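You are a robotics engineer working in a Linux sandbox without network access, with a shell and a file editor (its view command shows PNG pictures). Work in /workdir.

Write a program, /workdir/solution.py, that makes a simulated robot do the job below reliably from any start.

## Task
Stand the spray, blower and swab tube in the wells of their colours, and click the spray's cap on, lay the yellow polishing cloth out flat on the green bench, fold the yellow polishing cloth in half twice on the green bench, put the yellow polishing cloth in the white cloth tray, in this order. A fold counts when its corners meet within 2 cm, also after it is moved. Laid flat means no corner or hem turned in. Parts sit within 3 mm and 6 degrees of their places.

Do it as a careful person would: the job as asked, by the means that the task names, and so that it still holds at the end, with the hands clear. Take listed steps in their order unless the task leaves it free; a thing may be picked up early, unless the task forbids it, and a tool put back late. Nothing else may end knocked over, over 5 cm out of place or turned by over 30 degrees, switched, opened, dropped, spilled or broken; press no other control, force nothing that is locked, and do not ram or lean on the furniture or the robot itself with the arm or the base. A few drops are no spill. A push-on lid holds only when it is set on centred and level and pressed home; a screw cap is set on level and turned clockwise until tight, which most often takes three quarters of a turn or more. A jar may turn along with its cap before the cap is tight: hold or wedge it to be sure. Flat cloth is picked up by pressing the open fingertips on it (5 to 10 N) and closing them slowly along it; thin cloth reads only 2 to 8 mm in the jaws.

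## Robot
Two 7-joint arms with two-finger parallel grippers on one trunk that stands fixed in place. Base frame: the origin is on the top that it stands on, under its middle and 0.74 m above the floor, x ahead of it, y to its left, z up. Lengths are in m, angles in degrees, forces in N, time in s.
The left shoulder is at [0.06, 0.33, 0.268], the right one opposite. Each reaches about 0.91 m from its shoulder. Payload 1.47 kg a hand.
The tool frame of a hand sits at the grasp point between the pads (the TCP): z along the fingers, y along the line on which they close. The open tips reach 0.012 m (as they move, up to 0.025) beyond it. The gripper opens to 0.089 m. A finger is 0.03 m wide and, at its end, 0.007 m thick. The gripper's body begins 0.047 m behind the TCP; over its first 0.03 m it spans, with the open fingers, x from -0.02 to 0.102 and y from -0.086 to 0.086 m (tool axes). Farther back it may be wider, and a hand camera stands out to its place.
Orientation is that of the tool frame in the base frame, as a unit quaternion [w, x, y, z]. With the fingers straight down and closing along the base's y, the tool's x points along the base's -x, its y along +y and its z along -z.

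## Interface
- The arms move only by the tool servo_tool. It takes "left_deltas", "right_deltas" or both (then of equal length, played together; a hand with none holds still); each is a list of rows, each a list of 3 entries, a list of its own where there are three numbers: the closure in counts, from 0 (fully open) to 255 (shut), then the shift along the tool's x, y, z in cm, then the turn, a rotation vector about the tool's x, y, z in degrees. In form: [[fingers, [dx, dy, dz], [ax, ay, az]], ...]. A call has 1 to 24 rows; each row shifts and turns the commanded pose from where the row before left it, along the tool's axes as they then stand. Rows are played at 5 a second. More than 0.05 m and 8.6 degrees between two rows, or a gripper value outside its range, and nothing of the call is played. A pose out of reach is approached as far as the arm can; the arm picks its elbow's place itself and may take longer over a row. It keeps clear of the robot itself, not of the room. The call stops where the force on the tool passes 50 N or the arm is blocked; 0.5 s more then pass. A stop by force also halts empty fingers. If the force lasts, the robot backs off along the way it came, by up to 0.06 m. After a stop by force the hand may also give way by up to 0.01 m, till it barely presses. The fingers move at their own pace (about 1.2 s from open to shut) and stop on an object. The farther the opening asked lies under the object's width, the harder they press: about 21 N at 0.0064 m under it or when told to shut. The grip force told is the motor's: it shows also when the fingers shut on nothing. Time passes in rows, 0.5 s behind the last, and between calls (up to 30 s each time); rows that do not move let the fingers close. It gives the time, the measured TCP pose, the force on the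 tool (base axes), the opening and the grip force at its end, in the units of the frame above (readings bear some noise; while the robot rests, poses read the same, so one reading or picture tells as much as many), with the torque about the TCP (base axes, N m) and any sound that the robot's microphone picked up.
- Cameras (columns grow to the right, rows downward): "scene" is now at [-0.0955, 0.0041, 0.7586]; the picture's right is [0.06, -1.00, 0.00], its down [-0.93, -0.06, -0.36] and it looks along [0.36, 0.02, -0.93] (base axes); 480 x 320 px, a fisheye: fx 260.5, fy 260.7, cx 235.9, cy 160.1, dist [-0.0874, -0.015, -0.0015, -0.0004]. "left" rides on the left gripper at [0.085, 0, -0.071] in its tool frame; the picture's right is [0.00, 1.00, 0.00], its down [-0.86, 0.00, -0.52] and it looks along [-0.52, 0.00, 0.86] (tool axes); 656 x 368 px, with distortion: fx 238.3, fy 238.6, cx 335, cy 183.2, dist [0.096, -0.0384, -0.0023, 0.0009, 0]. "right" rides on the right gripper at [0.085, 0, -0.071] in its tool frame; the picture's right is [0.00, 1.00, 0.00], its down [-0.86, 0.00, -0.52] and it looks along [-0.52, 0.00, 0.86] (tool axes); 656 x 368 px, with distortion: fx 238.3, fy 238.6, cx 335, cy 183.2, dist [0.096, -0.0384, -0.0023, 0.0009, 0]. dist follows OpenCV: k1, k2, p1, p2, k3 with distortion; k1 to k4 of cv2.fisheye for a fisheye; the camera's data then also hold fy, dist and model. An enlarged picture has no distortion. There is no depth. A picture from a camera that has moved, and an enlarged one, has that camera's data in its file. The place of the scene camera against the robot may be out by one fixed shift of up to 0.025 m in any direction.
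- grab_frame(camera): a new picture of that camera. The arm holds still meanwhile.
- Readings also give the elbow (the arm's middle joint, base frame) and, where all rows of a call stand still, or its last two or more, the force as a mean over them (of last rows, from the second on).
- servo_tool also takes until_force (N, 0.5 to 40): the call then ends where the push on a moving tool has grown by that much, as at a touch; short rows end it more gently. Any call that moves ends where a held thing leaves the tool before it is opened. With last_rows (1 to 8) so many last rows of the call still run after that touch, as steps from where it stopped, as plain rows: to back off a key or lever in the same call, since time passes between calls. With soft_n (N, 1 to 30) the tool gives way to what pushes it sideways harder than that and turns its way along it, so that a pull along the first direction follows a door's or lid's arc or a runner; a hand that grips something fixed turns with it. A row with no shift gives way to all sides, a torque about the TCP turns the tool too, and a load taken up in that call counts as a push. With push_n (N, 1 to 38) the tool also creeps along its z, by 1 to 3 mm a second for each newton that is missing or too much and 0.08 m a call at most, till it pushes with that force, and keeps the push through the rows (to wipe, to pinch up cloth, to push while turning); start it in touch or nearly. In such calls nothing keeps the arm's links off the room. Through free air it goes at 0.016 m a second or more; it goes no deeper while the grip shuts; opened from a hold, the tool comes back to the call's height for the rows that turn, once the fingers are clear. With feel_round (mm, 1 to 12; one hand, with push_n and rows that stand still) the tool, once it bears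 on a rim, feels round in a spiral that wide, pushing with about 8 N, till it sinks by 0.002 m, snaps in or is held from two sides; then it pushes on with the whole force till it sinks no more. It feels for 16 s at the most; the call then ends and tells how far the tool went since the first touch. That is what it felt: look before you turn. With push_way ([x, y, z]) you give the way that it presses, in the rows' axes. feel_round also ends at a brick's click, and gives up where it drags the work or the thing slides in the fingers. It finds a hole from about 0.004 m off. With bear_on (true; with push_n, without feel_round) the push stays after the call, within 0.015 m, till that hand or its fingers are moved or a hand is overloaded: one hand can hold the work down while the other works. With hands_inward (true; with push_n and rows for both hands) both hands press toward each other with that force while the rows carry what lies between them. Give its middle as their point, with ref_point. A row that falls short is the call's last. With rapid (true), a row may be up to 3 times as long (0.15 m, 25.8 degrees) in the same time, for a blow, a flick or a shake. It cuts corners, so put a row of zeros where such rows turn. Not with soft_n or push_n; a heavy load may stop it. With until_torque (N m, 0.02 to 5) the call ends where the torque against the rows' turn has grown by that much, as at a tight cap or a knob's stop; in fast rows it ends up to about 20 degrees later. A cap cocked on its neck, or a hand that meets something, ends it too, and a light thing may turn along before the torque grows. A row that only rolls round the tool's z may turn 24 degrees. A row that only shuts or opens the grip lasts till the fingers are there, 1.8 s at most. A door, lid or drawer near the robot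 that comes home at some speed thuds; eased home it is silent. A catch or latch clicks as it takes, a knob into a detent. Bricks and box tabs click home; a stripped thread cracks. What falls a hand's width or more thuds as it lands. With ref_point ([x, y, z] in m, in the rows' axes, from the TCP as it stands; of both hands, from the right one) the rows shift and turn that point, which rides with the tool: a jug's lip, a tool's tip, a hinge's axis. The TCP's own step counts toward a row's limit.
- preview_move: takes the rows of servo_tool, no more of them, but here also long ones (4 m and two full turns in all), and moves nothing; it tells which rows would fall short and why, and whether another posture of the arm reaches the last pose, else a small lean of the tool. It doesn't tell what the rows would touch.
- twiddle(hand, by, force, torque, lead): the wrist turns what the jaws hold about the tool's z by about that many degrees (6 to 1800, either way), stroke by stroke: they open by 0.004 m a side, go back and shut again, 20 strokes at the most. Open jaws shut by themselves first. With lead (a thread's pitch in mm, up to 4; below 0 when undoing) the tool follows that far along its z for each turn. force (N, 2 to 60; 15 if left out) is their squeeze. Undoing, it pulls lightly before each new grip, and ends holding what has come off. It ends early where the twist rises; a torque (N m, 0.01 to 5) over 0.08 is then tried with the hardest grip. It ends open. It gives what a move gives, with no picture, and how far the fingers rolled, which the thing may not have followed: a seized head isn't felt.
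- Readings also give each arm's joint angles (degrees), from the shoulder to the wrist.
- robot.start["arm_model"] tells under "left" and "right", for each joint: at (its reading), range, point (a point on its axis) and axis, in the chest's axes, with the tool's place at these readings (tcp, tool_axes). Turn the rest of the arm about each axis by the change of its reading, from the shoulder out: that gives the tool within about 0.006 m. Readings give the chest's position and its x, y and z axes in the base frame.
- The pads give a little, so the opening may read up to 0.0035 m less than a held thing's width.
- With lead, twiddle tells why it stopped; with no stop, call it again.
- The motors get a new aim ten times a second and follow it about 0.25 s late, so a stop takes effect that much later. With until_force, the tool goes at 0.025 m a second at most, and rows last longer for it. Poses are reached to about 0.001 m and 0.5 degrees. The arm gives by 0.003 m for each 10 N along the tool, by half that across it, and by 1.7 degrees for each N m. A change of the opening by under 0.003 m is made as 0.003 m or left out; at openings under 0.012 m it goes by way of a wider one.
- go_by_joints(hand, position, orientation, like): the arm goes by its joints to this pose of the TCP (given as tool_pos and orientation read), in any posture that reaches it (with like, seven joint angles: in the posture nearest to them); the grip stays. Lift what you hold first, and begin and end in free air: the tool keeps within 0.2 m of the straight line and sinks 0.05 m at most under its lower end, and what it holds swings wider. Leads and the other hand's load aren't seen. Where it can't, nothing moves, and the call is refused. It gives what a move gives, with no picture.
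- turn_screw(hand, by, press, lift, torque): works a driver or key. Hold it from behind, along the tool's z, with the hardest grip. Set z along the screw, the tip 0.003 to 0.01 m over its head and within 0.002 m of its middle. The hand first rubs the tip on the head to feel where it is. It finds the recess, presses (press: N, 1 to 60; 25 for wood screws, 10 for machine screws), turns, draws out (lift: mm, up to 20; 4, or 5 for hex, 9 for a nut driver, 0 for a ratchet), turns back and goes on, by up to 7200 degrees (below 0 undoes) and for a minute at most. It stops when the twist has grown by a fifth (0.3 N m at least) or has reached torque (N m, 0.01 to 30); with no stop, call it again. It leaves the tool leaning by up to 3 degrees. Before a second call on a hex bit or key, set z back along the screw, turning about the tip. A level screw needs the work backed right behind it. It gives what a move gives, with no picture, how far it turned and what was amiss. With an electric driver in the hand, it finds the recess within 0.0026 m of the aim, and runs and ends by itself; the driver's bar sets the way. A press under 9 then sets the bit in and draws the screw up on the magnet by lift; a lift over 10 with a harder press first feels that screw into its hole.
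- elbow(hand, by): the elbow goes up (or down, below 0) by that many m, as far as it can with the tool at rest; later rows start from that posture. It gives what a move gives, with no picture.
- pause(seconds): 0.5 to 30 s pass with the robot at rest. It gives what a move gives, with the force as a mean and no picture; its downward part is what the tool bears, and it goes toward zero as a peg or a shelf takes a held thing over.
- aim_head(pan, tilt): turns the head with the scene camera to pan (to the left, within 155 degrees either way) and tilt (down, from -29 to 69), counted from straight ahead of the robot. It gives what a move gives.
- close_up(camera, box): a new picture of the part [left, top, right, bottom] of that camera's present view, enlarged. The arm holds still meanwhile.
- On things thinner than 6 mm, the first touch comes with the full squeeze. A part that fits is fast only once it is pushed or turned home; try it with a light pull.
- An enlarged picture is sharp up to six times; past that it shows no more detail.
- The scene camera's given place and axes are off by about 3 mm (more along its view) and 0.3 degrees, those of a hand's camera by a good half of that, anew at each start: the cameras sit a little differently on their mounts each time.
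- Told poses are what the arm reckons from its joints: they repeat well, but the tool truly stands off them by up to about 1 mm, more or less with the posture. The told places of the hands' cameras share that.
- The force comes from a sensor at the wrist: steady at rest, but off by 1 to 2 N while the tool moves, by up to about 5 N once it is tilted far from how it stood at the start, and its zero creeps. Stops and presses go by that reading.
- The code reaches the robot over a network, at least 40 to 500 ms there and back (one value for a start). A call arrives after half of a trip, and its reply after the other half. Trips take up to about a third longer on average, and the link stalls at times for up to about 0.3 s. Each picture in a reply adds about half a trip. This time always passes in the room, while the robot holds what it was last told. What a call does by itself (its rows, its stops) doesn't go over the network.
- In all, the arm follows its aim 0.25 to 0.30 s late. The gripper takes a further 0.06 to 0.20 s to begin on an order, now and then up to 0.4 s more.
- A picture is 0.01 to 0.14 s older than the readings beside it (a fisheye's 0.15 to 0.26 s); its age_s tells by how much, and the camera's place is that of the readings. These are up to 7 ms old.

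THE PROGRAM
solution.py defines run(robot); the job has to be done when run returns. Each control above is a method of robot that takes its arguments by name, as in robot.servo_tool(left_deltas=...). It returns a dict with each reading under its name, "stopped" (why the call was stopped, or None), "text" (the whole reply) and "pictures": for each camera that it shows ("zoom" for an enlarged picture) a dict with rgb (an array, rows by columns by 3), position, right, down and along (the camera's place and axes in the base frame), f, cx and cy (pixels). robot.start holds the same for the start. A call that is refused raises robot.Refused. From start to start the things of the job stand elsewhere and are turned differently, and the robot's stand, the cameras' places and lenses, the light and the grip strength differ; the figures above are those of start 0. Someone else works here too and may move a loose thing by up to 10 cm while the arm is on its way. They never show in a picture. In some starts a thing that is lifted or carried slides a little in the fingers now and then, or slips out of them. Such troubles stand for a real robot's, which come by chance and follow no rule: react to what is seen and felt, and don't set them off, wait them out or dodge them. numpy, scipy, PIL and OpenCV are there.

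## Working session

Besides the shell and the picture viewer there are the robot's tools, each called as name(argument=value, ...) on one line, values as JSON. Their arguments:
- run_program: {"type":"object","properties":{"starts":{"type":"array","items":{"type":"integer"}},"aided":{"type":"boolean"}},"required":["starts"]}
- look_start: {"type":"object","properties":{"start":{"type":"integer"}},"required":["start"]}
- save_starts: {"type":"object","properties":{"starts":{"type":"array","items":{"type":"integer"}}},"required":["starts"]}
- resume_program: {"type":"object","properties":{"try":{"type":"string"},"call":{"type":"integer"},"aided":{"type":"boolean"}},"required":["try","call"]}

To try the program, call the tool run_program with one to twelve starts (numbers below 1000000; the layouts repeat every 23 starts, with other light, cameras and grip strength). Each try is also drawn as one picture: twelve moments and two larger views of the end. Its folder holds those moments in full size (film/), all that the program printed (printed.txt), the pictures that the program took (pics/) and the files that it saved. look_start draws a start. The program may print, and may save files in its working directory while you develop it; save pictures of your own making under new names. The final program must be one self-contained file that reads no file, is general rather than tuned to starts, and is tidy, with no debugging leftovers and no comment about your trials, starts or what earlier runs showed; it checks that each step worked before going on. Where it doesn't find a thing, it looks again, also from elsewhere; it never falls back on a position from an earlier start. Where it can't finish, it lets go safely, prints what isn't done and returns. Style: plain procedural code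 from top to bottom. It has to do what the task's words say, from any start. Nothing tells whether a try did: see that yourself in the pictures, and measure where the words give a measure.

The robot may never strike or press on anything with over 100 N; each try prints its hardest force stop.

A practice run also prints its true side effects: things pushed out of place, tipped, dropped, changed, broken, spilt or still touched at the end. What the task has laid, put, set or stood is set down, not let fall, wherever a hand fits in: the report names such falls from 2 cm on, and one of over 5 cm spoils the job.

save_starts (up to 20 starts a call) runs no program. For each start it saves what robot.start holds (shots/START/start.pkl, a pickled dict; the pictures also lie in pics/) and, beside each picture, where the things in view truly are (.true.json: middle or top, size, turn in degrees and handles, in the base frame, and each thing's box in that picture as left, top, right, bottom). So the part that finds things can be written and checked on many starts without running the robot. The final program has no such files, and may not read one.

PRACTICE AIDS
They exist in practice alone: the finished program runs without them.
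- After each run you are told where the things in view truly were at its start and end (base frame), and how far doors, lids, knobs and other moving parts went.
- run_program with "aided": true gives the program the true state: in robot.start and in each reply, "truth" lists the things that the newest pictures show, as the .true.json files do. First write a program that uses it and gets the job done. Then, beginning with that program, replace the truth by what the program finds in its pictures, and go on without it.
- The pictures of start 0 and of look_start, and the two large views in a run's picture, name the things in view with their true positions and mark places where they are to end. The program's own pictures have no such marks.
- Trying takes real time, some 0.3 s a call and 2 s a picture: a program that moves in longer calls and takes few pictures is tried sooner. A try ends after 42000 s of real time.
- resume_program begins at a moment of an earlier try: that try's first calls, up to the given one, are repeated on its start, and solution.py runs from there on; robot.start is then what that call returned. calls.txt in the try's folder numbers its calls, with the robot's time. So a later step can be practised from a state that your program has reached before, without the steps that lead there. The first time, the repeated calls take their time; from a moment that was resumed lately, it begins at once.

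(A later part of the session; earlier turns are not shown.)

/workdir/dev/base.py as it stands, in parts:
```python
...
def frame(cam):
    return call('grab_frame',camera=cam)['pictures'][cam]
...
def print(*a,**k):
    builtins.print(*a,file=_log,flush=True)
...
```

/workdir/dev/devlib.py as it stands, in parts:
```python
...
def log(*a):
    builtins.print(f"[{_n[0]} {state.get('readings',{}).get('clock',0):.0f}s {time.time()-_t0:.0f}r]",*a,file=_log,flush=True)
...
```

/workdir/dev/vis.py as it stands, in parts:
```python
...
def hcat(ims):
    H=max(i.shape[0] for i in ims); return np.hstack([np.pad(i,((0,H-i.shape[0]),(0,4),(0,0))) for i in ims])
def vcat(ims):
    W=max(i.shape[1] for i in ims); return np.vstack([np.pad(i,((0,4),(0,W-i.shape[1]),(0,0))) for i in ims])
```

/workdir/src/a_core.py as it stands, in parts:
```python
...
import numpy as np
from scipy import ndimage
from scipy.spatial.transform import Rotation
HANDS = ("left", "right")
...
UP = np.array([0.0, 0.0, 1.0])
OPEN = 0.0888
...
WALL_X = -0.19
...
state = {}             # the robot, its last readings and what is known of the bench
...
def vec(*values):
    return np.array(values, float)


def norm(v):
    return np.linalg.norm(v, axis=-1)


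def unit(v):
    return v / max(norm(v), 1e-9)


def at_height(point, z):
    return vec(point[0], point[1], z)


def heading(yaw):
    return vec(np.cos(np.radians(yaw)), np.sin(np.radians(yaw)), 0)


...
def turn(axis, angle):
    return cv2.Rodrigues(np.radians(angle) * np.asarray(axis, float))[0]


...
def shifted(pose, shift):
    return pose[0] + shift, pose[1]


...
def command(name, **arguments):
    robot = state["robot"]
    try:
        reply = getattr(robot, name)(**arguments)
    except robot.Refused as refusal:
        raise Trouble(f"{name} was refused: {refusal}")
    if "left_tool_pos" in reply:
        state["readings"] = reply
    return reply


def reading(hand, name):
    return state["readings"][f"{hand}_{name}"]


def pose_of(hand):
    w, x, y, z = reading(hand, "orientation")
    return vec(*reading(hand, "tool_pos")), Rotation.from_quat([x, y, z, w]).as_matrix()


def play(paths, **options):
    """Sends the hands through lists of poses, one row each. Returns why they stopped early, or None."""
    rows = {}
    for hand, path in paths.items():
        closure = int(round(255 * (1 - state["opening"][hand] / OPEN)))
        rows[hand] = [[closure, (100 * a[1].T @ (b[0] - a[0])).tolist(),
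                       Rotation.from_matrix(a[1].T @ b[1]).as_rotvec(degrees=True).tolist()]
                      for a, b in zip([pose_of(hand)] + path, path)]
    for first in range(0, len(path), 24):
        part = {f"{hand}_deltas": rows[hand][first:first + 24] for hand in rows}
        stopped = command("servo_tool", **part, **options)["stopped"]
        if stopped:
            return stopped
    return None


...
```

```bash
cd /workdir && cat > src/b_vision.py <<'EOF'


# ---------------------------------------------------------------- seeing

def project(picture, points):
    """Pixel places of points in the base frame."""
    seen = (np.asarray(points) - picture["position"]) @ picture["axes"].T
    depth = np.maximum(seen[..., 2], 1e-3)
    x, y = seen[..., 0] / depth, seen[..., 1] / depth
    if picture.get("dist") is not None:
        k1, k2, p1, p2, k3 = picture["dist"]
        r2 = np.minimum(x * x + y * y, 3)
        scale = 1 + r2 * (k1 + r2 * (k2 + r2 * k3))
        x, y = (x * scale + 2 * p1 * x * y + p2 * (r2 + 2 * x * x),
                y * scale + 2 * p2 * x * y + p1 * (r2 + 2 * y * y))
    return np.stack([picture["cx"] + picture["f"] * x, picture["cy"] + picture.get("fy", picture["f"]) * y], -1)


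def point_under(picture, pixel, z):
    """The point at height z that a pixel shows."""
    lens = vec([picture["f"], 0, picture["cx"]], [0, picture.get("fy", picture["f"]), picture["cy"]], [0, 0, 1])
    dist = np.array(picture.get("dist") or [0.0] * 5)
    ray = np.append(cv2.undistortPoints(vec([pixel]), lens, dist).ravel(), 1) @ picture["axes"]
    return picture["position"] + ray * (z - picture["position"][2]) / min(ray[2], -1e-3)


def ramp(values, low, high):
    return np.clip((values - low) / (high - low), 0, 1)


def develop(hand, shot):
    """Adds the corrected camera place and a map of each colour, judged against the bench's green."""
    picture = dict(shot, blurred={}, axes=np.array([shot["right"], shot["down"], shot["along"]]))
    picture["position"] = shot["position"] + pose_of(hand)[1] @ state["camera_shift"][hand]
    r, g, b = cv2.split(cv2.GaussianBlur(np.float32(shot["rgb"]), (0, 0), 0.7) + 4)
    warm, cold = np.log(r / g), np.log(b / g)
    greenish = (warm > -0.7) & (warm < -0.12) & (cold > -0.35) & (cold < 0.1) & (cold > warm)
    if greenish.mean() > 0.12 or hand not in state["bench_colour"]:
        state["bench_colour"][hand] = [np.median(channel[greenish]) for channel in (warm, cold, g)]
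    bench_warm, bench_cold, bench_light = state["bench_colour"][hand]
    warm, cold, light = warm - bench_warm, cold - bench_cold, g / bench_light
    blue = cold - 0.5 * warm
    picture["light"] = light
    picture["colour"] = {
        "red": ramp(warm + np.minimum(cold, 0), 0.4, 0.9),
        "green": ramp(np.minimum(-warm, -cold), 0.04, 0.24),
        "blue": ramp(blue, 0.08, 0.28),
        "navy": ramp(blue, 0.2, 0.5),
        "yellow": ramp(np.minimum(-cold, 2 * warm), 0.1, 0.45),
        "white": ramp(np.minimum(warm, 2 * cold), 0.04, 0.18) * ramp(-np.abs(blue), -0.2, -0.12)
        * ramp(light, 0.8, 1.1),
        "bench": ramp(-np.maximum(np.abs(warm), 2 * np.abs(cold)), -0.22, -0.14) * ramp(light, 0.3, 0.5),
        "dark": ramp(-light, -0.85, -0.4)}
    return picture


def photograph(hand):
    return develop(hand, command("grab_frame", camera=hand)["pictures"][hand])


def close_up(hand, points, margin=12):
    """An enlarged picture of these points, taken by a hand's camera."""
    position, axes = pose_of(hand)
    mount = state["mount"][hand]
    pixels = project(dict(mount, position=position + axes @ mount["position"], axes=mount["axes"] @ axes.T),
                     np.reshape(points, (-1, 3)))
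    size = vec(*mount["rgb"].shape[1::-1])
    half = size / 2 * np.clip(((np.ptp(pixels, axis=0) + 2 * margin) / size).max(), 0.25, 1)
    middle = np.clip((pixels.min(0) + pixels.max(0)) / 2, half, size - half)
    box = [int(edge) for edge in (*(middle - half), *(middle + half))]
    return develop(hand, command("close_up", camera=hand, box=box)["pictures"]["zoom"])


def sample(image, pixels):
    pixels = np.float32(pixels)
    return cv2.remap(image, pixels.reshape(-1, pixels.shape[-2], 2), None, cv2.INTER_LINEAR)


def contrast(picture, parts, gap):
    """How well the outlines of convex coloured parts (colour, points) lie on the picture's edges: 0 to 1."""
    total = length = 0
    for colour, points in parts:
        if (colour, gap) not in picture["blurred"]:
            picture["blurred"][colour, gap] = cv2.GaussianBlur(picture["colour"][colour], (0, 0), gap)
        hull = cv2.convexHull(np.float32(project(picture, points)))[:, 0]
        edges = np.roll(hull, -1, 0) - hull
        ends = np.cumsum(norm(edges) + 1e-6)
        marks = (np.arange(96) + 0.5) / 96 * ends[-1]
        index = np.searchsorted(ends, marks)
        ways = edges[index] / (norm(edges[index])[:, None] + 1e-6)
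        spots = hull[index] + edges[index] - ways * (ends[index] - marks)[:, None]
        outward = gap * ways[:, ::-1] * [1, -1]
        inside, outside = sample(picture["blurred"][colour, gap], [spots - outward, spots + outward])
        total += (inside - outside).mean() * ends[-1]
        length += ends[-1]
    return total / length / 0.68


def fit(picture, model, guess, reach):
    """Adjusts the parameters of model(parameters), starting about reach around a guess.

    Returns the score and the parameters."""
    best = np.array(guess, float)
    scale = picture["f"] / norm(model(best)[0][1].mean(0) - picture["position"])
    for share in (1, 0.4, 0.15):
        steps = np.array(reach) * share
        gap = 1.5 if share < 0.2 else float(np.clip(round(steps[0] * scale), 1.5, 12))
        found = optimize.minimize(
            lambda v: -contrast(picture, model(best + v * steps), gap), np.zeros(len(best)),
            method="Nelder-Mead", options=dict(initial_simplex=np.eye(len(best) + 1, len(best), -1),
                                               xatol=0.08, fatol=1, maxfev=120))
        best = best + found.x * steps
    return -found.fun, best


def blobs(picture, colour, least=12):
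    """The middles of the largest patches of a colour."""
    _, _, stats, middles = cv2.connectedComponentsWithStats(np.uint8(picture["colour"][colour] > 0.5))
    areas = stats[1:, cv2.CC_STAT_AREA]
    return [middles[1 + k] for k in np.argsort(-areas)[:6] if areas[k] >= least]


def blank(picture, parts):
    """A copy of a picture without the colours of these parts."""
    colours = dict(picture["colour"])
    for colour, points in parts:
        cover = np.ones_like(colours[colour])
        cv2.fillConvexPoly(cover, cv2.convexHull(np.int32(np.clip(project(picture, points), -5000, 5000))), 0)
        for name in ("blue", "navy") if colour in ("blue", "navy") else (colour,):
            colours[name] = colours[name] * cv2.erode(cover, np.ones((5, 5)))
    return dict(picture, colour=colours, blurred={})


def fingertips(pose):
    return [("dark", pose[0] + vec(*itertools.product((-0.015, 0.015), (s * 0.0444, s * 0.0514), (-0.005, 0.0123)))
             @ pose[1].T) for s in (-1, 1)]


def calibrate_camera(hand):
    """Finds how a hand's camera truly sits from where it sees the open fingertips."""
    pose, picture = pose_of(hand), photograph(hand)
    state["mount"][hand] = dict(picture, position=(picture["position"] - pose[0]) @ pose[1],
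                                axes=picture["axes"] @ pose[1])
    picture = close_up(hand, [points for _, points in fingertips(pose)])
    score, shift = fit(picture, lambda v: fingertips(shifted(pose, -pose[1] @ v)), np.zeros(3), [0.002] * 3)
    return score, shift
EOF
sed -i 's/^from scipy import ndimage/from scipy import optimize/' src/a_core.py
cat > dev/off.py <<'EOF'
# offline helpers: load the sources and saved pictures
import sys,glob,pickle,time,os; sys.path.insert(0,'/workdir/dev')
import vis
from vis import plane,hcat,vcat
for _f in sorted(glob.glob('/workdir/src/[a-d]_*.py')): exec(compile(open(_f).read(),_f,'exec'))
np.set_printoptions(precision=4,suppress=True,linewidth=200)
state.update(camera_shift={h:np.zeros(3) for h in HANDS},bench_colour={},mount={},opening={h:OPEN for h in HANDS})
POSE={}
def pose_of(h): return POSE[h]
def dev_pic(h,shot):
    POSE[h]=shot['pose']; return develop(h,shot)
def overlay(p,parts,col=(0,255,255),im=None):
    im=np.ascontiguousarray(p['rgb'][...,::-1]) if im is None else im
    for c,pts in parts: cv2.polylines(im,[np.int32(cv2.convexHull(np.float32(project(p,pts)))*16)],True,col,1,cv2.LINE_AA,4)
    return im
EOF
cat > /tmp/a.py <<'EOF'
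exec(open('/workdir/dev/off.py').read())
ims=[];S=[]
for f in sorted(glob.glob('/workdir/runs/016_start*/out.pkl')):
    o=pickle.load(open(f,'rb')); refs=[]
    for k in ('r1','r2','r3','r3z','rf'):
        state['bench_colour']={}; dev_pic('right',o[k]); refs.append(state['bench_colour']['right'])
    line=f.split('/')[-2]+str(np.array(refs)[:,:2].T.round(2).tolist())
    for h,k in (('right','rf'),('right','r3'),('left','lf')):
        p=dev_pic(h,o[k]); pose=POSE[h]; t=time.time()
        s,v=fit(p,lambda v: fingertips(shifted(pose,-pose[1]@v)),np.zeros(3),[0.002]*3)
        line+=f' {s:.2f} {(v*1000).round(1)}'; S.append(v)
        if len(ims)<4 and k!='r3': ims.append(overlay(p,fingertips(shifted(pose,-pose[1]@v))))
    print(line)
print(np.mean(S,0),np.std(S,0),time.time()-t)
cv2.imwrite('/workdir/out/m.png',vcat([hcat(ims[:2]),hcat(ims[2:])]))
EOF
python3 /tmp/a.py
```

```text
016_start1[[-0.25, -0.25999999046325684, -0.25999999046325684, -0.25999999046325684, -0.27000001072883606], [-0.1599999964237213, -0.1599999964237213, -0.17000000178813934, -0.1599999964237213, -0.1599999964237213]] 0.52 [-1.3 -0.9  3.5] 0.52 [-0.4 -1.7  3.4] 0.44 [-0.7  2.4  5.2]
016_start12[[-0.3700000047683716, -0.36000001430511475, -0.3700000047683716, -0.38999998569488525, -0.38999998569488525], [-0.03999999910593033, -0.03999999910593033, -0.05000000074505806, -0.05000000074505806, -0.05999999865889549]] 0.50 [0.4 0.4 2.8] 0.52 [0.4 0.3 3.5] 0.48 [ 0.6 -0.5 -0.1]
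016_start16[[-0.3400000035762787, -0.36000001430511475, -0.3499999940395355, -0.3700000047683716, -0.36000001430511475], [-0.05999999865889549, -0.07000000029802322, -0.07000000029802322, -0.07000000029802322, -0.07000000029802322]] 0.49 [ 0.  -1.1 -0.7] 0.49 [-0.4 -1.5 -1.4] 0.48 [0.5 0.1 2.2]
016_start17[[-0.27000001072883606, -0.28999999165534973, -0.2800000011920929, -0.28999999165534973, -0.28999999165534973], [-0.1599999964237213, -0.1599999964237213, -0.1599999964237213, -0.1599999964237213, -0.1599999964237213]] 0.49 [-0.4  0.8  4.1] 0.47 [-0.2 -0.   4.6] 0.51 [-2.5 -1.1  5.5]
016_start18[[-0.2199999988079071, -0.2199999988079071, -0.23000000417232513, -0.23000000417232513, -0.2199999988079071], [-0.1899999976158142, -0.1899999976158142, -0.20000000298023224, -0.20000000298023224, -0.1899999976158142]] 0.43 [-1.9  0.9  2.6] 0.52 [-2.   0.9  2.9] 0.51 [-2.2 -1.2  3.1]
016_start19[[-0.25999999046325684, -0.25999999046325684, -0.25999999046325684, -0.27000001072883606, -0.27000001072883606], [-0.14000000059604645, -0.14000000059604645, -0.14000000059604645, -0.14000000059604645, -0.14000000059604645]] 0.50 [ 0.3 -0.8 -1.2] 0.48 [-0.  -1.1 -1.3] 0.49 [-0.8 -1.4  0.9]
016_start2[[-0.27000001072883606, -0.2800000011920929, -0.2800000011920929, -0.28999999165534973, -0.28999999165534973], [-0.09000000357627869, -0.10000000149011612, -0.10000000149011612, -0.10000000149011612, -0.10000000149011612]] 0.49 [-1.  -0.7  3.2] 0.48 [-0.8  0.   3.5] 0.48 [-2.1  0.8 -0.9]
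016_start21[[-0.25, -0.27000001072883606, -0.27000001072883606, -0.27000001072883606, -0.2800000011920929], [-0.12999999523162842, -0.14000000059604645, -0.14000000059604645, -0.12999999523162842, -0.12999999523162842]] 0.47 [-2.3  0.4  3.4] 0.46 [-2.   0.9  3.8] 0.49 [-1.2 -0.7  1.8]
016_start22[[-0.2199999988079071, -0.2199999988079071, -0.2199999988079071, -0.23000000417232513, -0.2199999988079071], [-0.1899999976158142, -0.1899999976158142, -0.1899999976158142, -0.20000000298023224, -0.1899999976158142]] 0.50 [ 2.7  0.3 -1.6] 0.49 [ 2.6 -0.2 -1.3] 0.46 [-1.5  0.7  3.6]
016_start6[[-0.27000001072883606, -0.28999999165534973, -0.28999999165534973, -0.28999999165534973, -0.28999999165534973], [-0.11999999731779099, -0.11999999731779099, -0.11999999731779099, -0.11999999731779099, -0.11999999731779099]] 0.49 [-1.7 -0.6  4. ] 0.49 [-0.9  0.1  3.8] 0.50 [-3.5  0.1  4.7]
016_start7[[-0.25, -0.25, -0.25, -0.25999999046325684, -0.25], [-0.15000000596046448, -0.15000000596046448, -0.1599999964237213, -0.1599999964237213, -0.15000000596046448]] 0.45 [-1.2 -1.2  0.3] 0.50 [-0.9 -0.4  0.6] 0.46 [-2.9  1.1  4.9]
016_start9[[-0.23000000417232513, -0.25, -0.25, -0.25, -0.25], [-0.14000000059604645, -0.15000000596046448, -0.15000000596046448, -0.14000000059604645, -0.15000000596046448]] 0.49 [-0.6  0.5  3.2] 0.50 [-0.1  2.1  3.6] 0.51 [-2.3 -0.3  3. ]
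[-0.0008 -0.0001  0.0023] [0.0013 0.001  0.0021] 0.02379322052001953
```

View /workdir/out/m.png

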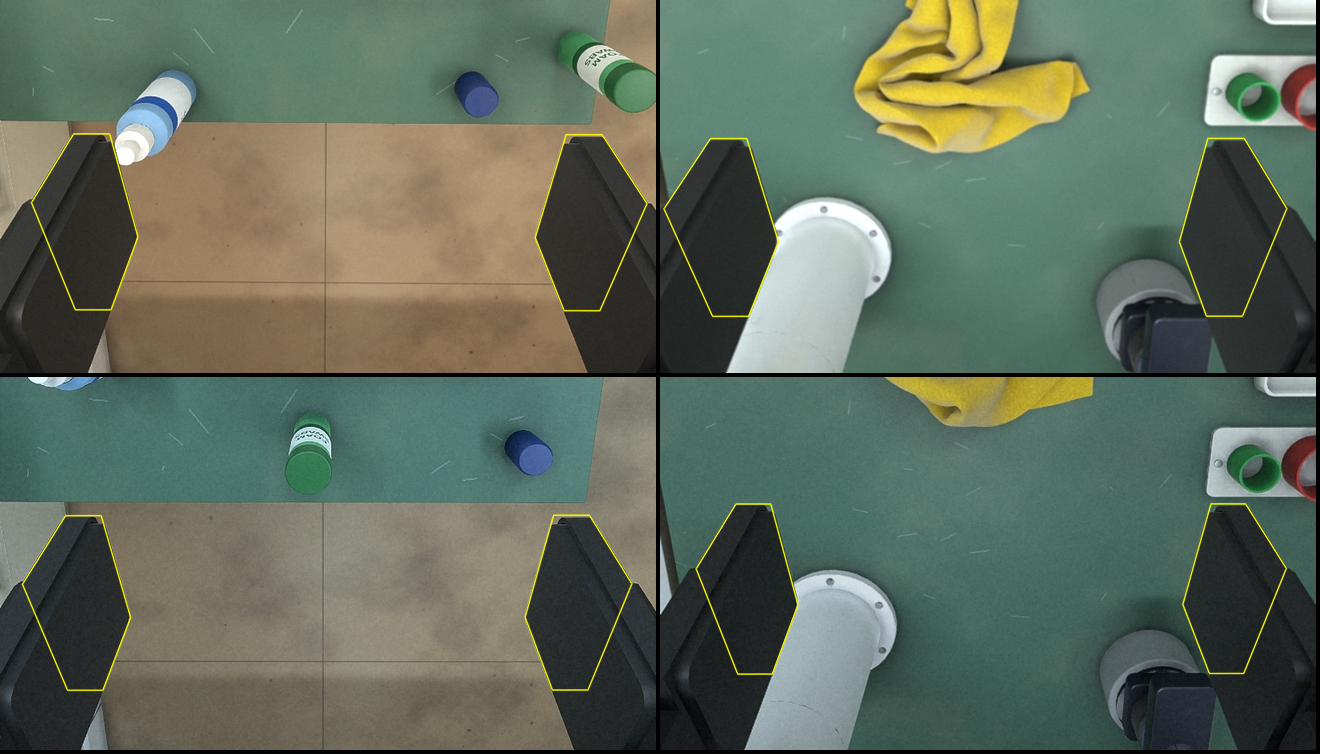

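```bash
cd /workdir && python3 - <<'EOF'
s=open('src/b_vision.py').read()
a=s.index('def contrast'); b=s.index('def blobs')
s=s[:a]+'''def outline(picture, points, count=96):
    """Spots along the outline of a convex body in a picture, their outward normals, and its length."""
    hull = cv2.convexHull(np.float32(project(picture, points)))[:, 0]
    edges = np.roll(hull, -1, 0) - hull
    ends = np.cumsum(norm(edges) + 1e-6)
    marks = (np.arange(count) + 0.5) / count * ends[-1]
    index = np.searchsorted(ends, marks)
    ways = edges[index] / (norm(edges[index])[:, None] + 1e-6)
    return hull[index] + edges[index] - ways * (ends[index] - marks)[:, None], ways[:, ::-1] * [1, -1], ends[-1]


def contrast(picture, parts, gap, crisp=False):
    """How much of the outlines of coloured parts (colour, points) lies on that colour's border: 0 to 1.

    With crisp, a spot counts most where it lies on the very middle of the picture's edge."""
    total = length = 0
    for colour, points in parts:
        if (colour, gap) not in picture["blurred"]:
            picture["blurred"][colour, gap] = cv2.GaussianBlur(picture["colour"][colour], (0, 0), gap / 2)
        spots, outward, size = outline(picture, points)
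        inside, outside = sample(picture["blurred"][colour, gap], [spots - gap * outward, spots + gap * outward])
        worth = inside - outside
        if crisp:
            a, b, c, d = sample(picture["smooth"], [spots + k * outward for k in (-3.5, -0.8, 0.8, 3.5)])
            worth = np.maximum(worth, 0) * norm(b - c) / (norm(a - d) + 12)
        total, length = total + worth.mean() * size, length + size
    return total / length


def fit(picture, model, guess, reach):
    """Adjusts the parameters of model(parameters), starting about reach around a guess.

    Returns the score and the parameters."""
    best, reach = np.array(guess, float), np.array(reach)
    pixels = reach[0] * picture["f"] / norm(model(best)[0][1].mean(0) - picture["position"])
    for gap, crisp in ((np.clip(round(pixels), 2, 16), False), (np.clip(round(pixels / 3), 2, 5), False), (3, True)):
        steps = reach * (0.7 if crisp else gap) / pixels
        best = best + steps * optimize.minimize(
            lambda v: -contrast(picture, model(best + v * steps), gap, crisp), np.zeros(len(best)),
            method="Nelder-Mead", options=dict(initial_simplex=np.eye(len(best) + 1, len(best), -1),
                                               xatol=0.06, fatol=1, maxfev=150)).x
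    return contrast(picture, model(best), 2), best


'''+s[b:]
s=s.replace('''    r, g, b = cv2.split(cv2.GaussianBlur(np.float32(shot["rgb"]), (0, 0), 0.7) + 4)
''','''    picture["smooth"] = cv2.GaussianBlur(np.float32(shot["rgb"]), (0, 0), 0.8)
    r, g, b = cv2.split(picture["smooth"] + 4)
''')
open('src/b_vision.py','w').write(s)
EOF
cat > /tmp/a.py <<'EOF'
exec(open('/workdir/dev/off.py').read())
S=[];D=[]
for f in sorted(glob.glob('/workdir/runs/016_start*/out.pkl')):
    o=pickle.load(open(f,'rb')); line=f.split('/')[-2]; vs=[]
    for h,k in (('right','rf'),('right','r3'),('right','r2'),('left','lf'),('left','cloth')):
        p=dev_pic(h,o[k]); pose=POSE[h]; t=time.time()
        s,v=fit(p,lambda v: fingertips(shifted(pose,-pose[1]@v)),np.zeros(3),[0.002]*3)
        line+=f' {s:.2f} {(v*1000).round(1)}'; vs.append(v)
    S+=[vs[0],vs[3]]; D+=[vs[0]-vs[1],vs[0]-vs[2],vs[3]-vs[4]]
    print(line)
print(np.mean(S,0)*1000,np.std(S,0)*1000,np.mean(D,0)*1000,np.std(D,0)*1000,time.time()-t)
EOF
python3 /tmp/a.py
```

```text
016_start1 0.47 [-1.4 -0.9  3.2] 0.48 [-0.3 -1.7  3. ] 0.49 [-0.1 -2.   3.4] 0.40 [-0.8  2.4  4.8] 0.46 [-0.7  2.6  5.1]
016_start12 0.46 [0.2 0.4 2.5] 0.49 [0.4 0.4 3.2] 0.45 [0.8 0.3 2.7] 0.44 [ 0.4 -0.6 -0.5] 0.50 [ 0.4 -0.5 -0.2]
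016_start16 0.45 [-0.1 -1.1 -1. ] 0.45 [-0.4 -1.5 -1.8] 0.44 [-0.7 -1.5 -0.9] 0.43 [0.3 0.1 1.8] 0.49 [0.4 0.2 2. ]
016_start17 0.44 [-0.6  0.9  3.8] 0.44 [-0.2  0.   4.1] 0.40 [-0.1  0.4  3.7] 0.47 [-2.6 -1.   5.2] 0.53 [-2.6 -0.9  5.4]
016_start18 0.39 [-2.   0.9  2.3] 0.48 [-2.   0.9  2.5] 0.41 [-1.9  0.7  2.2] 0.46 [-2.4 -1.2  2.8] 0.53 [-2.3 -1.1  3. ]
016_start19 0.45 [ 0.1 -0.7 -1.6] 0.44 [-0.  -1.1 -1.8] 0.47 [-0.1 -0.4 -1.8] 0.45 [-0.9 -1.4  0.5] 0.49 [-0.9 -1.2  0.7]
016_start2 0.44 [-1.2 -0.7  2.8] 0.45 [-0.7 -0.   3.2] 0.44 [-0.7 -0.   3.1] 0.44 [-2.3  0.7 -1.2] 0.50 [-2.2  0.9 -1. ]
016_start21 0.43 [-2.4  0.4  3.1] 0.43 [-2.1  0.9  3.6] 0.40 [-1.8  0.4  3.4] 0.44 [-1.4 -0.7  1.5] 0.50 [-1.2 -0.5  1.7]
016_start22 0.45 [ 2.5  0.4 -2. ] 0.47 [ 2.5 -0.2 -1.6] 0.47 [ 2.4  0.  -1.7] 0.42 [-1.7  0.7  3.3] 0.47 [-1.7  0.8  3.5]
016_start6 0.44 [-1.9 -0.6  3.5] 0.47 [-0.9  0.   3.6] 0.44 [-1.3 -0.1  3.8] 0.45 [-3.6  0.1  4.4] 0.51 [-3.6  0.2  4.7]
016_start7 0.40 [-1.4 -1.1 -0.2] 0.47 [-1.  -0.4  0.4] 0.42 [-0.7 -1.3 -0. ] 0.42 [-3.2  1.1  4.6] 0.48 [-3.1  1.2  4.8]
016_start9 0.44 [-0.7  0.5  2.8] 0.47 [-0.2  2.1  3.2] 0.42 [-0.2  2.1  3.3] 0.46 [-2.4 -0.3  2.6] 0.50 [-2.4 -0.1  2.8]
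[-1.2285 -0.0778  2.0374] [1.3418 0.9121 2.0829] [-0.2485 -0.0883 -0.2036] [0.3781 0.5508 0.2617] 0.03361940383911133
```

```bash
cd /workdir && cat > /tmp/a.py <<'EOF'
exec(open('/workdir/dev/off.py').read())
for s in (9,1,17):
    o=pickle.load(open(f'/workdir/runs/016_start{s}/out.pkl','rb'))
    for k in ('r1','rf','r2','r3','r3z','cloth','lf'):
        p=o[k]; P,R=p['pose']; print(s,k,(p['position']-P)@R*1000,np.array(p['right'])@R,np.array(p['along'])@R,P,p['width'],p['age_s'])
EOF
python3 /tmp/a.py; cat runs/016_start9/log.txt
```

```text
9 r1 [ 85.4385   0.8868 -70.8743] [-0.0004  1.      0.0001] [-0.5172 -0.0004  0.8559] [ 0.3993 -0.2697  0.3099] 0.0888 0.089
9 rf [ 85.4385   0.8868 -70.8743] [-0.0005  1.      0.0001] [-0.5172 -0.0004  0.8559] [ 0.3993 -0.2697  0.3099] 0.0888 0.079
9 r2 [ 85.0809  -0.6636 -71.0355] [0.0012 1.     0.0006] [-0.5181  0.0002  0.8554] [ 0.3808 -0.22    0.2603] 0.0888 0.084
9 r3 [ 85.0718  -0.2766 -71.1327] [-0.0026  1.      0.0014] [-0.5183 -0.0026  0.8551] [ 0.2793 -0.1912  0.199 ] 0.0888 0.106
9 r3z [ 85.3101  -0.0255 -71.2747] [-0.0032  0.9999  0.0021] [-0.5188 -0.0035  0.8548] [ 0.2793 -0.1912  0.199 ] 0.0888 0.083
9 cloth [ 85.5889   0.1139 -72.1082] [-0.0002  1.     -0.0011] [-0.518   0.0007  0.8554] [0.3599 0.1701 0.3897] 0.0888 0.085
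9 lf [ 85.5889   0.1139 -72.1082] [-0.0002  1.     -0.0011] [-0.518   0.0007  0.8554] [0.3599 0.1701 0.3897] 0.0888 0.096
1 r1 [ 85.7155  -0.8227 -71.3179] [0.0011 1.     0.001 ] [-0.5187 -0.0004  0.855 ] [ 0.3996 -0.2703  0.3094] 0.0888 0.022
1 rf [ 85.7155  -0.8227 -71.3179] [0.0011 1.     0.0011] [-0.5187 -0.0004  0.855 ] [ 0.3996 -0.2703  0.3094] 0.0888 0.042
1 r2 [ 84.2997   0.2944 -71.3953] [0.0018 1.     0.0008] [-0.5167  0.0002  0.8561] [ 0.3809 -0.2194  0.26  ] 0.0888 0.032
1 r3 [ 84.4515   0.2873 -71.1194] [-0.0013  1.      0.0007] [-0.5172 -0.0012  0.8559] [ 0.3285 -0.1399  0.2002] 0.0888 0.038
1 r3z [ 84.4794   0.5022 -71.3269] [-0.0017  1.      0.0011] [-0.5168 -0.0017  0.856 ] [ 0.3285 -0.1399  0.2002] 0.0888 0.025
1 cloth [ 84.998   -0.1503 -71.8833] [-0.0006  1.      0.    ] [-0.5178 -0.0003  0.8554] [0.3602 0.1697 0.39  ] 0.0888 0.038
1 lf [ 84.998   -0.1503 -71.8833] [-0.0006  1.      0.    ] [-0.5179 -0.0003  0.8554] [0.3602 0.1697 0.39  ] 0.0888 0.039
17 r1 [ 85.0279  -0.097  -71.2743] [-0.0018  1.      0.0004] [-0.5172 -0.0013  0.8559] [ 0.3995 -0.2698  0.31  ] 0.0887 0.046
17 rf [ 85.0279  -0.097  -71.2743] [-0.0021  1.      0.0004] [-0.5172 -0.0014  0.8559] [ 0.3995 -0.2698  0.31  ] 0.0887 0.046
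17 r2 [ 84.6935   0.0489 -70.8482] [0.0021 1.     0.0006] [-0.518   0.0006  0.8554] [ 0.3811 -0.2201  0.2604] 0.0887 0.045
17 r3 [ 84.5097   0.556  -71.3017] [0.0021 1.     0.0023] [-0.5158 -0.001   0.8567] [ 0.3291 -0.19    0.1996] 0.0887 0.033
17 r3z [ 84.6243   0.3771 -71.4236] [0.0024 1.     0.0027] [-0.5155 -0.0011  0.8568] [ 0.3291 -0.19    0.1996] 0.0887 0.023
17 cloth [ 85.1189  -0.1    -71.8778] [0.0006 1.     0.0008] [-0.5161 -0.0003  0.8566] [0.3602 0.1701 0.3904] 0.0887 0.049
17 lf [ 85.1189  -0.1    -71.8778] [0.0007 1.     0.0008] [-0.5161 -0.0002  0.8566] [0.3602 0.1701 0.3904] 0.0887 0.036
[1 4s 3r] L left [0.3598, 0.1701, 0.39] F [-0.1, 0.1, 0.0] w 0.0888 0.1 J [33.3, -36.4, 0.1, 126.4, -8.1, 77.5, 34.3]
[2 8s 6r] R right [0.3993, -0.2697, 0.3099] F [0.5, -0.1, -0.1] w 0.0888 0.0 J [0.8, -27.3, -0.6, 130.6, 15.3, 77.0, -93.0]
```

```bash
cd /workdir && python3 - <<'EOF'
s=open('src/a_core.py').read()
a=s.index('    if "left_tool_pos" in reply'); b=s.index('def play')
s=s[:a]+'''    if "left_tool_pos" in reply:
        take_readings(reply)
    return reply


def take_readings(reply):
    state["readings"] = reply
    for hand in HANDS:
        w, x, y, z = reading(hand, "orientation")
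        state["pose"][hand] = vec(*reading(hand, "tool_pos")), Rotation.from_quat([x, y, z, w]).as_matrix()


def reading(hand, name):
    return state["readings"][f"{hand}_{name}"]


def pose_of(hand):
    return state["pose"][hand]


'''+s[b:]
open('src/a_core.py','w').write(s)
s=open('src/b_vision.py').read()
s=s.replace('''    """Adds the corrected camera place and a map of each colour, judged against the bench's green."""
    picture = dict(shot, blurred={}, axes=np.array([shot["right"], shot["down"], shot["along"]]))
    picture["position"] = shot["position"] + pose_of(hand)[1] @ state["camera_shift"][hand]
''','''    """Adds the corrected camera place and a map of each colour, judged against the bench's green.

    The camera's place is steadier than the tool's readings, so the hand's pose is taken from it."""
    picture = dict(shot, blurred={}, axes=np.array([shot["right"], shot["down"], shot["along"]]))
    position, axes = pose_of(hand)
    mount = state["mount"].setdefault(hand, dict(
        shot, position=(shot["position"] - position) @ axes, axes=picture["axes"] @ axes, shift=np.zeros(3)))
    axes = Rotation.from_matrix(picture["axes"].T @ mount["axes"]).as_matrix()
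    state["pose"][hand] = shot["position"] - axes @ mount["position"], axes
    picture["position"] = shot["position"] + axes @ mount["shift"]
''')
a=s.index('def fingertips')
s=s[:a]+'''def fingertips(pose):
    corners = [itertools.product((-0.0138, 0.0162), (s * 0.0444, s * 0.0514), (-0.007, 0.0103)) for s in (-1, 1)]
    return [("dark", pose[0] + vec(*box) @ pose[1].T) for box in corners]


def calibrate_camera(hand):
    """Finds how a hand's camera truly sits, from where it sees the open fingertips."""
    photograph(hand)
    picture = close_up(hand, [points for _, points in fingertips(pose_of(hand))])
    pose = pose_of(hand)
    score, shift = fit(picture, lambda v: fingertips(shifted(pose, -pose[1] @ v)), np.zeros(3), [0.002] * 3)
    if score > 0.25 and norm(shift) < 0.008:
        state["mount"][hand]["shift"] += shift
'''
open('src/b_vision.py','w').write(s)
s=open('dev/off.py').read()
s=s.replace("state.update(camera_shift={h:np.zeros(3) for h in HANDS},","state.update(pose={},").replace("POSE={}\ndef pose_of(h): return POSE[h]\n","").replace("POSE[h]=shot['pose']","state['pose'][h]=shot['pose']")
s+='''def fresh(o):
    state.update(mount={},bench_colour={},things={},racked=[]); state.pop('wells',None)
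    for h,k0,k in (('right','r1','rf'),('left','cloth','lf')):
        dev_pic(h,o[k0]); p=dev_pic(h,o[k]); pose=pose_of(h)
        s,v=fit(p,lambda v: fingertips(shifted(pose,-pose[1]@v)),np.zeros(3),[0.002]*3); state['mount'][h]['shift']+=v
NAMES={'spray':'cleaner spray','blower':'dust blower','swab tube':'swab tube','cap':'spray cap'}
'''
open('dev/off.py','w').write(s)
EOF
cat > src/c_bench.py <<'EOF'


# ---------------------------------------------------------------- the things on the bench

# Each thing is round: its coloured bands are lists of (height, radius). It is gripped with the TCP at the
# height "grip", where the jaws read "width". A thing's place is a pair (foot, axis).
THINGS = {
    "spray": dict(well="blue", radius=0.017, height=0.11, grip=0.078, width=0.0335, bands=[
        ("blue", [(0, 0.0168), (0.018, 0.0168)]), ("blue", [(0.058, 0.0168), (0.08, 0.0168), (0.086, 0.012)])]),
    "blower": dict(well="red", radius=0.023, height=0.125, grip=0.105, width=0.014, bands=[
        ("red", [(0, 0.023), (0.044, 0.023), (0.075, 0.009)])]),
    "swab tube": dict(well="green", radius=0.015, height=0.09, grip=0.075, width=0.028, bands=[
        ("green", [(0, 0.014), (0.036, 0.014)]), ("green", [(0.07, 0.014), (0.09, 0.0145)])]),
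    "cap": dict(radius=0.0135, height=0.03, grip=0.034, width=0.0265, bands=[
        ("navy", [(0, 0.0133), (0.03, 0.0133)])])}
WELL_RADIUS = {"green": 0.019, "red": 0.0275, "blue": 0.0215}
WELL_FLOOR, WELL_RIM = 0.006, 0.035
TRAY_HALF, TRAY_FLOOR, TRAY_RIM = vec(0.12, 0.10, 0), 0.004, 0.025
CIRCLE = np.array([heading(angle)[:2] for angle in range(0, 360, 12)])


def round_parts(bands, foot, axis=UP):
    a = unit(np.cross(axis, [0.3, 0.5, 0.01]))
    ring = CIRCLE @ [a, np.cross(axis, a)]
    return [(colour, np.vstack([foot + height * axis + radius * ring for height, radius in profile]))
            for colour, profile in bands]


def thing_parts(name, foot, axis=UP):
    return round_parts(THINGS[name]["bands"], foot, axis)


def well_parts(colour, middle):
    radius = WELL_RADIUS[colour]
    return round_parts([(colour, [(WELL_FLOOR, radius), (WELL_RIM, radius)])], at_height(middle, 0))


def tray_parts(x, y, yaw):
    corners = vec(*itertools.product((-1, 1), (-1, 1), (0,))) * TRAY_HALF @ turn(UP, yaw).T + [x, y, 0]
    return [("white", np.vstack([corners + 0.002 * UP, corners + TRAY_RIM * UP]))]


def in_work_area(point):
    return WALL_X < point[0] < 0.75 and abs(point[1]) < 0.6


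def find_wells(picture):
    """The middles of the rack's wells by colour, or None: three rings in a close row."""
    rings = {colour: [] for colour in WELL_RADIUS}
    for colour, found in rings.items():
        for pixel in blobs(picture, colour):
            guess = point_under(picture, pixel, 0.02)
            if in_work_area(guess):
                found.append(fit(picture, lambda v: well_parts(colour, v), guess[:2], [0.008] * 2))
    for trio in sorted(itertools.product(*rings.values()), key=lambda trio: -sum(score for score, _ in trio)):
        gaps = sorted(norm(a[1] - b[1]) for a, b in itertools.combinations(trio, 2))
        if min(score for score, _ in trio) > 0.5 and gaps[1] < 0.075 and gaps[0] + gaps[1] - gaps[2] < 0.003:
            return {colour: at_height(middle, WELL_FLOOR) for colour, (_, middle) in zip(rings, trio)}
    return None


def find_tray(picture):
    """The tray's (x, y, yaw), or None."""
    fits = [fit(picture, lambda v: tray_parts(*v), [*guess[:2], yaw], [0.02, 0.02, 8])
            for guess in (point_under(picture, pixel, 0.015) for pixel in blobs(picture, "white", 3000))
            if in_work_area(guess) for yaw in (0, 45, 90, 135)]
    score, place = max(fits, key=lambda found: found[0], default=(0, None))
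    return place if score > 0.6 else None


def without_others(picture, name):
    """A picture without the wells and the other things whose colour could be taken for this one's."""
    parts = [part for colour, middle in state["wells"].items() for part in well_parts(colour, middle)]
    if name == "cap" and "spray" in state["things"]:
        parts += thing_parts("spray", *state["things"]["spray"])
    return blank(picture, parts)


def floor_at(point):
    """The height of what a loose thing rests on there."""
    x, y, yaw = state["tray"]
    inside = np.all(np.abs((point - [x, y, 0]) @ turn(UP, yaw))[:2] < TRAY_HALF[:2])
    return TRAY_FLOOR if inside else 0.0


def fit_standing(picture, name, guess, reach=0.008):
    z = floor_at(guess)
    score, found = fit(picture, lambda v: thing_parts(name, at_height(v, z)), guess[:2], [reach] * 2)
    return score, (at_height(found, z), UP)


def fit_lying(picture, name, middle, yaw, reach=0.008):
    thing = THINGS[name]

    def place(v):
        centre = at_height(v, floor_at(middle) + thing["radius"])
        return centre - heading(v[2]) * thing["height"] / 2, heading(v[2])
    score, found = fit(picture, lambda v: thing_parts(name, *place(v)), [*middle[:2], yaw], [reach, reach, 15])
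    return score, place(found)


def find_thing(picture, name):
    """The score and the place of a loose thing's best match in a picture, standing or lying."""
    thing, picture = THINGS[name], without_others(picture, name)
    spots = [(pixel, (profile[0][0] + profile[-1][0]) / 2)
             for pixel in blobs(picture, thing["bands"][0][0]) for _, profile in thing["bands"]]
    guesses = [point_under(picture, pixel, height) for pixel, height in spots]
    fits = [fit_standing(picture, name, guess) for guess in guesses if in_work_area(guess)]
    best = max(fits, key=lambda found: found[0], default=(0, None))
    if best[0] < 0.6:
        guesses = [(point_under(picture, pixel, thing["radius"]) + heading(yaw) * (thing["height"] / 2 - height), yaw)
                   for pixel, height in spots for yaw in range(0, 360, 20)]
        guesses = [(middle, yaw) for middle, yaw in guesses if in_work_area(middle)]
        guesses.sort(key=lambda guess: -contrast(picture, thing_parts(
            name, guess[0] - heading(guess[1]) * thing["height"] / 2, heading(guess[1])), 4))
        fits = [fit_lying(picture, name, *guess) for guess in guesses[:4]]
        best = max([best] + [(score - 0.08, place) for score, place in fits], key=lambda found: found[0])
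    return best
EOF
cat > /tmp/a.py <<'EOF'
exec(open('/workdir/dev/off.py').read())
E=[];ims=[]
for f in sorted(glob.glob('/workdir/runs/016_start*/out.pkl')):
    o=pickle.load(open(f,'rb')); fresh(o); T=o['truth']; t=np.array(T['white cloth tray']['centre']); t0=time.time()
    P={k:dev_pic('right',o[k]) for k in ('r1','r2','r3','r3z')}
    line=f.split('/')[-2][4:]
    for k in P:
        w=find_wells(P[k])
        line+=' '+k+(' None' if w is None else str(np.round([(w[c]-t)[:2]*1000 for c in w],1).ravel().tolist() if k=='r3z' else ((w['red']-t)[:2]*1000).round(1)))
    state['wells']=w; tr=find_tray(P['r1']); state['tray']=vec(t[0],t[1],0)
    print(line,'tray',None if tr is None else ((tr-[t[0],t[1],0])*[1000,1000,1]).round(1))
    for k in ('r1','r2'):
        line='    '; state['things']={}
        for n in THINGS:
            s,pl=find_thing(P[k],n)
            if s>0.4: state['things'][n]=pl
            e=None if pl is None else ((pl[0]-T[NAMES[n]]['centre'])[:2]*1000).round(1)
            line+=f' {n} {s:.2f} {e} {"" if pl is None or pl[1][2]>0.5 else "LYING"}'
        print(line)
print(time.time()-t0)
EOF
python3 /tmp/a.py
```

```text
Traceback (most recent call last):
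  File "/tmp/a.py", line 8, in <module>
    w=find_wells(P[k])
  File "/workdir/src/c_bench.py", line 52, in find_wells
    guess = point_under(picture, pixel, 0.02)
  File "/workdir/src/b_vision.py", line 22, in point_under
    dist = np.array(picture.get("dist") or [0.0] * 5)
                    ^^^^^^^^^^^^^^^^^^^^^^^^^^^^^^^^
ValueError: The truth value of an array with more than one element is ambiguous. Use a.any() or a.all()
```

```bash
cd /workdir && python3 - <<'EOF'
s=open('src/b_vision.py').read()
s=s.replace('''    dist = np.array(picture.get("dist") or [0.0] * 5)
    ray = np.append(cv2.undistortPoints(vec([pixel]), lens, dist).ravel(), 1) @ picture["axes"]''','''    ray = np.append(cv2.undistortPoints(vec([pixel]), lens, vec(*picture["dist"])).ravel(), 1) @ picture["axes"]''')
s=s.replace('''    if picture.get("dist") is not None:
        k1, k2, p1, p2, k3 = picture["dist"]
        r2 = np.minimum(x * x + y * y, 3)
        scale = 1 + r2 * (k1 + r2 * (k2 + r2 * k3))
        x, y = (x * scale + 2 * p1 * x * y + p2 * (r2 + 2 * x * x),
                y * scale + 2 * p2 * x * y + p1 * (r2 + 2 * y * y))
    return np.stack([picture["cx"] + picture["f"] * x, picture["cy"] + picture.get("fy", picture["f"]) * y], -1)''','''    k1, k2, p1, p2, k3 = picture["dist"]
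    r2 = np.minimum(x * x + y * y, 3)
    scale = 1 + r2 * (k1 + r2 * (k2 + r2 * k3))
    x, y = x * scale + 2 * p1 * x * y + p2 * (r2 + 2 * x * x), y * scale + 2 * p2 * x * y + p1 * (r2 + 2 * y * y)
    return np.stack([picture["cx"] + picture["f"] * x, picture["cy"] + picture["fy"] * y], -1)''')
s=s.replace('picture.get("fy", picture["f"])','picture["fy"]')
s=s.replace('''    picture = dict(shot, blurred={}, axes=np.array([shot["right"], shot["down"], shot["along"]]))
''','''    picture = {"fy": shot["f"], "dist": np.zeros(5), **shot, "blurred": {},
               "axes": np.array([shot["right"], shot["down"], shot["along"]])}
''').replace('''        shot, position=(shot["position"]''','''        picture, position=(shot["position"]''')
open('src/b_vision.py','w').write(s)
EOF
python3 /tmp/a.py
```

```text
start1 r1 None r2[-188.    32.5] r3[-188.9   33.6] r3z[-189.4, 93.8, -189.0, 33.2, -189.4, -30.3] tray [  0.2  -0.4 179.6]
     spray 0.47 [0.4 2.5]  blower 0.78 [-0.1  1.8]  swab tube 0.37 [-0.3 -0.5]  cap 0.84 [-0.8 -0.1] 
     spray 0.47 [1.1 0.5]  blower 0.81 [-0.5  0.2]  swab tube 0.00 None  cap 0.00 None 
start12 r1 None r2[-188.1   34.2] r3[-189.    34.7] r3z[-189.6, 95.1, -189.1, 34.3, -189.3, -29.3] tray None
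     spray 0.46 [-0.6  1.2]  blower 0.79 [-3.8  2. ]  swab tube 0.60 [-1.2 -0.3]  cap 0.74 [-2.1  0.1] 
     spray 0.44 [2.1 1.2]  blower 0.84 [-1.5  2.5]  swab tube 0.61 [ 0.1 -0.1]  cap 0.00 None 
start16 r1[-189.4   34.5] r2[-187.7   33.1] r3[-187.9   33.7] r3z[-188.7, 93.8, -187.9, 33.2, -187.9, -30.2] tray [ -0.2   0.2 180.1]
     spray 0.42 [1.2 1.9]  blower 0.79 [0.  0.4]  swab tube 0.36 [0.4 0.8]  cap 0.85 [0.4 1. ] 
     spray 0.49 [2.9 0.4]  blower 0.76 [ 0.8 -0.9]  swab tube 0.00 None  cap 0.87 [ 1.3 -0.5] 
start17 r1[-191.4   34.6] r2[-189.6   34.1] r3[-189.9   34. ] r3z[-190.4, 94.3, -189.7, 33.6, -189.7, -30.0] tray [-1.9  0.1 -0. ]
     spray 0.44 [-0.8  0.3]  blower 0.78 [-1.6  0.4]  swab tube 0.54 [-2.  -0.7]  cap 0.87 [-1.5  0.9] 
     spray 0.52 [1.6 0.2]  blower 0.76 [-1.1 -0. ]  swab tube 0.58 [-0.5  0.9]  cap 0.86 [-0.1  0.8] 
start18 r1[-190.6   35.3] r2[-188.1   35.2] r3[-188.5   34.9] r3z[-189.3, 95.3, -188.4, 34.6, -188.3, -28.9] tray [-1.3  0.9  0. ]
     spray 0.41 [0.3 1.8]  blower 0.78 [-0.9  1. ]  swab tube 0.55 [-1.1  0.1]  cap 0.73 [-0.6  0.9] 
     spray 0.42 [4. 2.]  blower 0.00 None  swab tube 0.59 [1.8 1.5]  cap 0.85 [2.  1.8] 
start19 r1 None r2[-187.4   34.6] r3[-188.1   34.9] r3z[-188.9, 95.3, -188.2, 34.5, -188.1, -29.0] tray [-1.1  0.5 -0.1]
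     spray 0.47 [ 1.5 -0.4]  blower 0.81 [-1.1 -0.5]  swab tube 0.52 [-0.7 -0.1]  cap 0.89 [-1.  -0.3] 
     spray 0.54 [5.1 0.8]  blower 0.77 [0.7 0.6]  swab tube 0.00 None  cap 0.89 [2.1 1.7] 
start2 r1[-189.6   35.4] r2[-188.    35.1] r3[-188.5   35.2] r3z[-189.4, 95.6, -188.5, 34.8, -188.2, -28.7] tray [ -0.3   1.4 180. ]
     spray 0.31 [-137.9  150.7] LYING blower 0.78 [-0.1  1. ]  swab tube 0.42 [0.3 2.1]  cap 0.84 [0.1 0.8] 
     spray 0.52 [3.6 2.6]  blower 0.78 [1.  0.8]  swab tube 0.00 None  cap 0.85 [1.8 0.7] 
start21 r1[-190.3   32.9] r2[-190.3   32.3] r3[-189.9   33.2] r3z[-190.0, 93.6, -189.9, 32.8, -190.5, -31.1] tray [-1.2 -2.4 -0.2]
     spray 0.42 [-0.9 -0.5]  blower 0.76 [-1.9 -0.8]  swab tube 0.33 [-0.6 -2.7]  cap 0.86 [-2.2 -0.7] 
     spray 0.41 [-0.6 -1.6]  blower 0.81 [-3.1 -1.3]  swab tube 0.00 None  cap 0.88 [-3.3 -1.9] 
start22 r1[-189.5   33.6] r2[-188.2   34.5] r3[-188.5   34.3] r3z[-189.2, 94.7, -188.5, 33.9, -188.4, -29.7] tray [-0.  -1.4 -0. ]
     spray 0.40 [-10.6  32.8] LYING blower 0.79 [ 0.1 -1.1]  swab tube 0.51 [ 0.6 -0.6]  cap 0.84 [-0.2 -1.2] 
     spray 0.00 None  blower 0.76 [0.5 0.2]  swab tube 0.56 [1.7 1. ]  cap 0.00 None 
start6 r1[-188.1   34.3] r2[-188.3   34.5] r3[-188.7   34.4] r3z[-189.5, 94.9, -188.7, 34.2, -188.4, -29.4] tray [1.3 0.3 0.1]
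     spray 0.43 [2.6 2.1]  blower 0.79 [2.1 0. ]  swab tube 0.37 [2.5 0. ]  cap 0.81 [3.  0.6] 
     spray 0.49 [2.9 1.9]  blower 0.76 [ 1.2 -0.2]  swab tube 0.00 None  cap 0.82 [1.9 0.6] 
start7 r1[-189.9   34.2] r2[-188.    35.5] r3[-189.    35.1] r3z[-189.7, 95.6, -189.0, 34.8, -188.9, -28.9] tray [ -0.2  -0.6 180. ]
     spray 0.36 [253.9 -33.6]  blower 0.79 [-1.  -1.2]  swab tube 0.50 [-0.6 -0.3]  cap 0.88 [-0.8 -0.3] 
     spray 0.52 [2.2 2.3]  blower 0.78 [-0.5  0. ]  swab tube 0.54 [0.2 1.1]  cap 0.00 None 
start9 r1[-192.1   34.7] r2[-187.7   36.9] r3[-189.3   36.9] r3z[-189.9, 97.4, -189.1, 36.5, -188.8, -27.2] tray [-2.1  0.1  0.1]
     spray 0.44 [-1.7  1.2]  blower 0.79 [-1.8 -0.6]  swab tube 0.39 [-2.3 -0.3]  cap 0.84 [-3.   0.5] 
     spray 0.50 [3.4 4. ]  blower 0.77 [1.2 2.2]  swab tube 0.57 [2.3 3.5]  cap 0.84 [2.  3.3] 
2.259521484375
```

```bash
cd /workdir && cat > /tmp/a.py <<'EOF'
exec(open('/workdir/dev/off.py').read())
ims=[]
def crop(im,p,pts,size=330):
    uv=project(p,pts); c=(uv.min(0)+uv.max(0))/2; h=np.ptp(uv,axis=0).max()/2+8
    M=np.array([[size/2/h,0,size/2-c[0]*size/2/h],[0,size/2/h,size/2-c[1]*size/2/h]])
    out=cv2.warpAffine(im,M,(size,size),flags=cv2.INTER_CUBIC); return out,M
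def pic(p,parts):
    out,M=crop(np.ascontiguousarray(p['rgb'][...,::-1]),p,np.vstack([x[1] for x in parts]))
    for c,pts in parts:
        uv=project(p,pts)@M[:,:2].T+M[:,2]; cv2.polylines(out,[np.int32(cv2.convexHull(np.float32(uv))*16)],True,(0,255,255),1,cv2.LINE_AA,4)
    return out
for s,k,n in ((12,'r3z','spray'),(7,'r3z','spray'),(1,'rf','spray'),(7,'r2','swab tube'),(12,'rf','swab tube'),(7,'r2','blower'),(12,'rf','cap')):
    o=pickle.load(open(f'/workdir/runs/016_start{s}/out.pkl','rb')); fresh(o); T=o['truth']; t=np.array(T['white cloth tray']['centre']); state['tray']=vec(t[0],t[1],0)
    p=dev_pic('right',o[k]); c=at_height(T[NAMES[n]]['centre'],0); sc,pl=fit_standing(p,n,c); print(n,sc,(pl[0]-c)*1000)
    ims.append(pic(p,thing_parts(n,*pl)))
p=dev_pic('right',o['r3z']); w=find_wells(p)
for c in w: ims.append(pic(p,well_parts(c,w[c])))
cv2.imwrite('/workdir/out/m.png',vcat([hcat(ims[:5]),hcat(ims[5:])]))
EOF
python3 /tmp/a.py; sed -n '/^def crop/,/^    return out$/p' /tmp/a.py >> dev/off.py
```

```text
spray 0.43945917 [1.3177 1.5581 0.    ]
spray 0.4474773 [1.298  2.0212 0.    ]
spray 0.5092041 [0.9205 2.0724 0.    ]
swab tube 0.53578085 [0.1847 1.1012 0.    ]
swab tube 0.59394485 [-0.7901 -0.2829  0.    ]
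blower 0.7792155 [-0.4522 -0.0207  0.    ]
cap 0.7609379 [-1.6716 -0.3581  0.    ]
```

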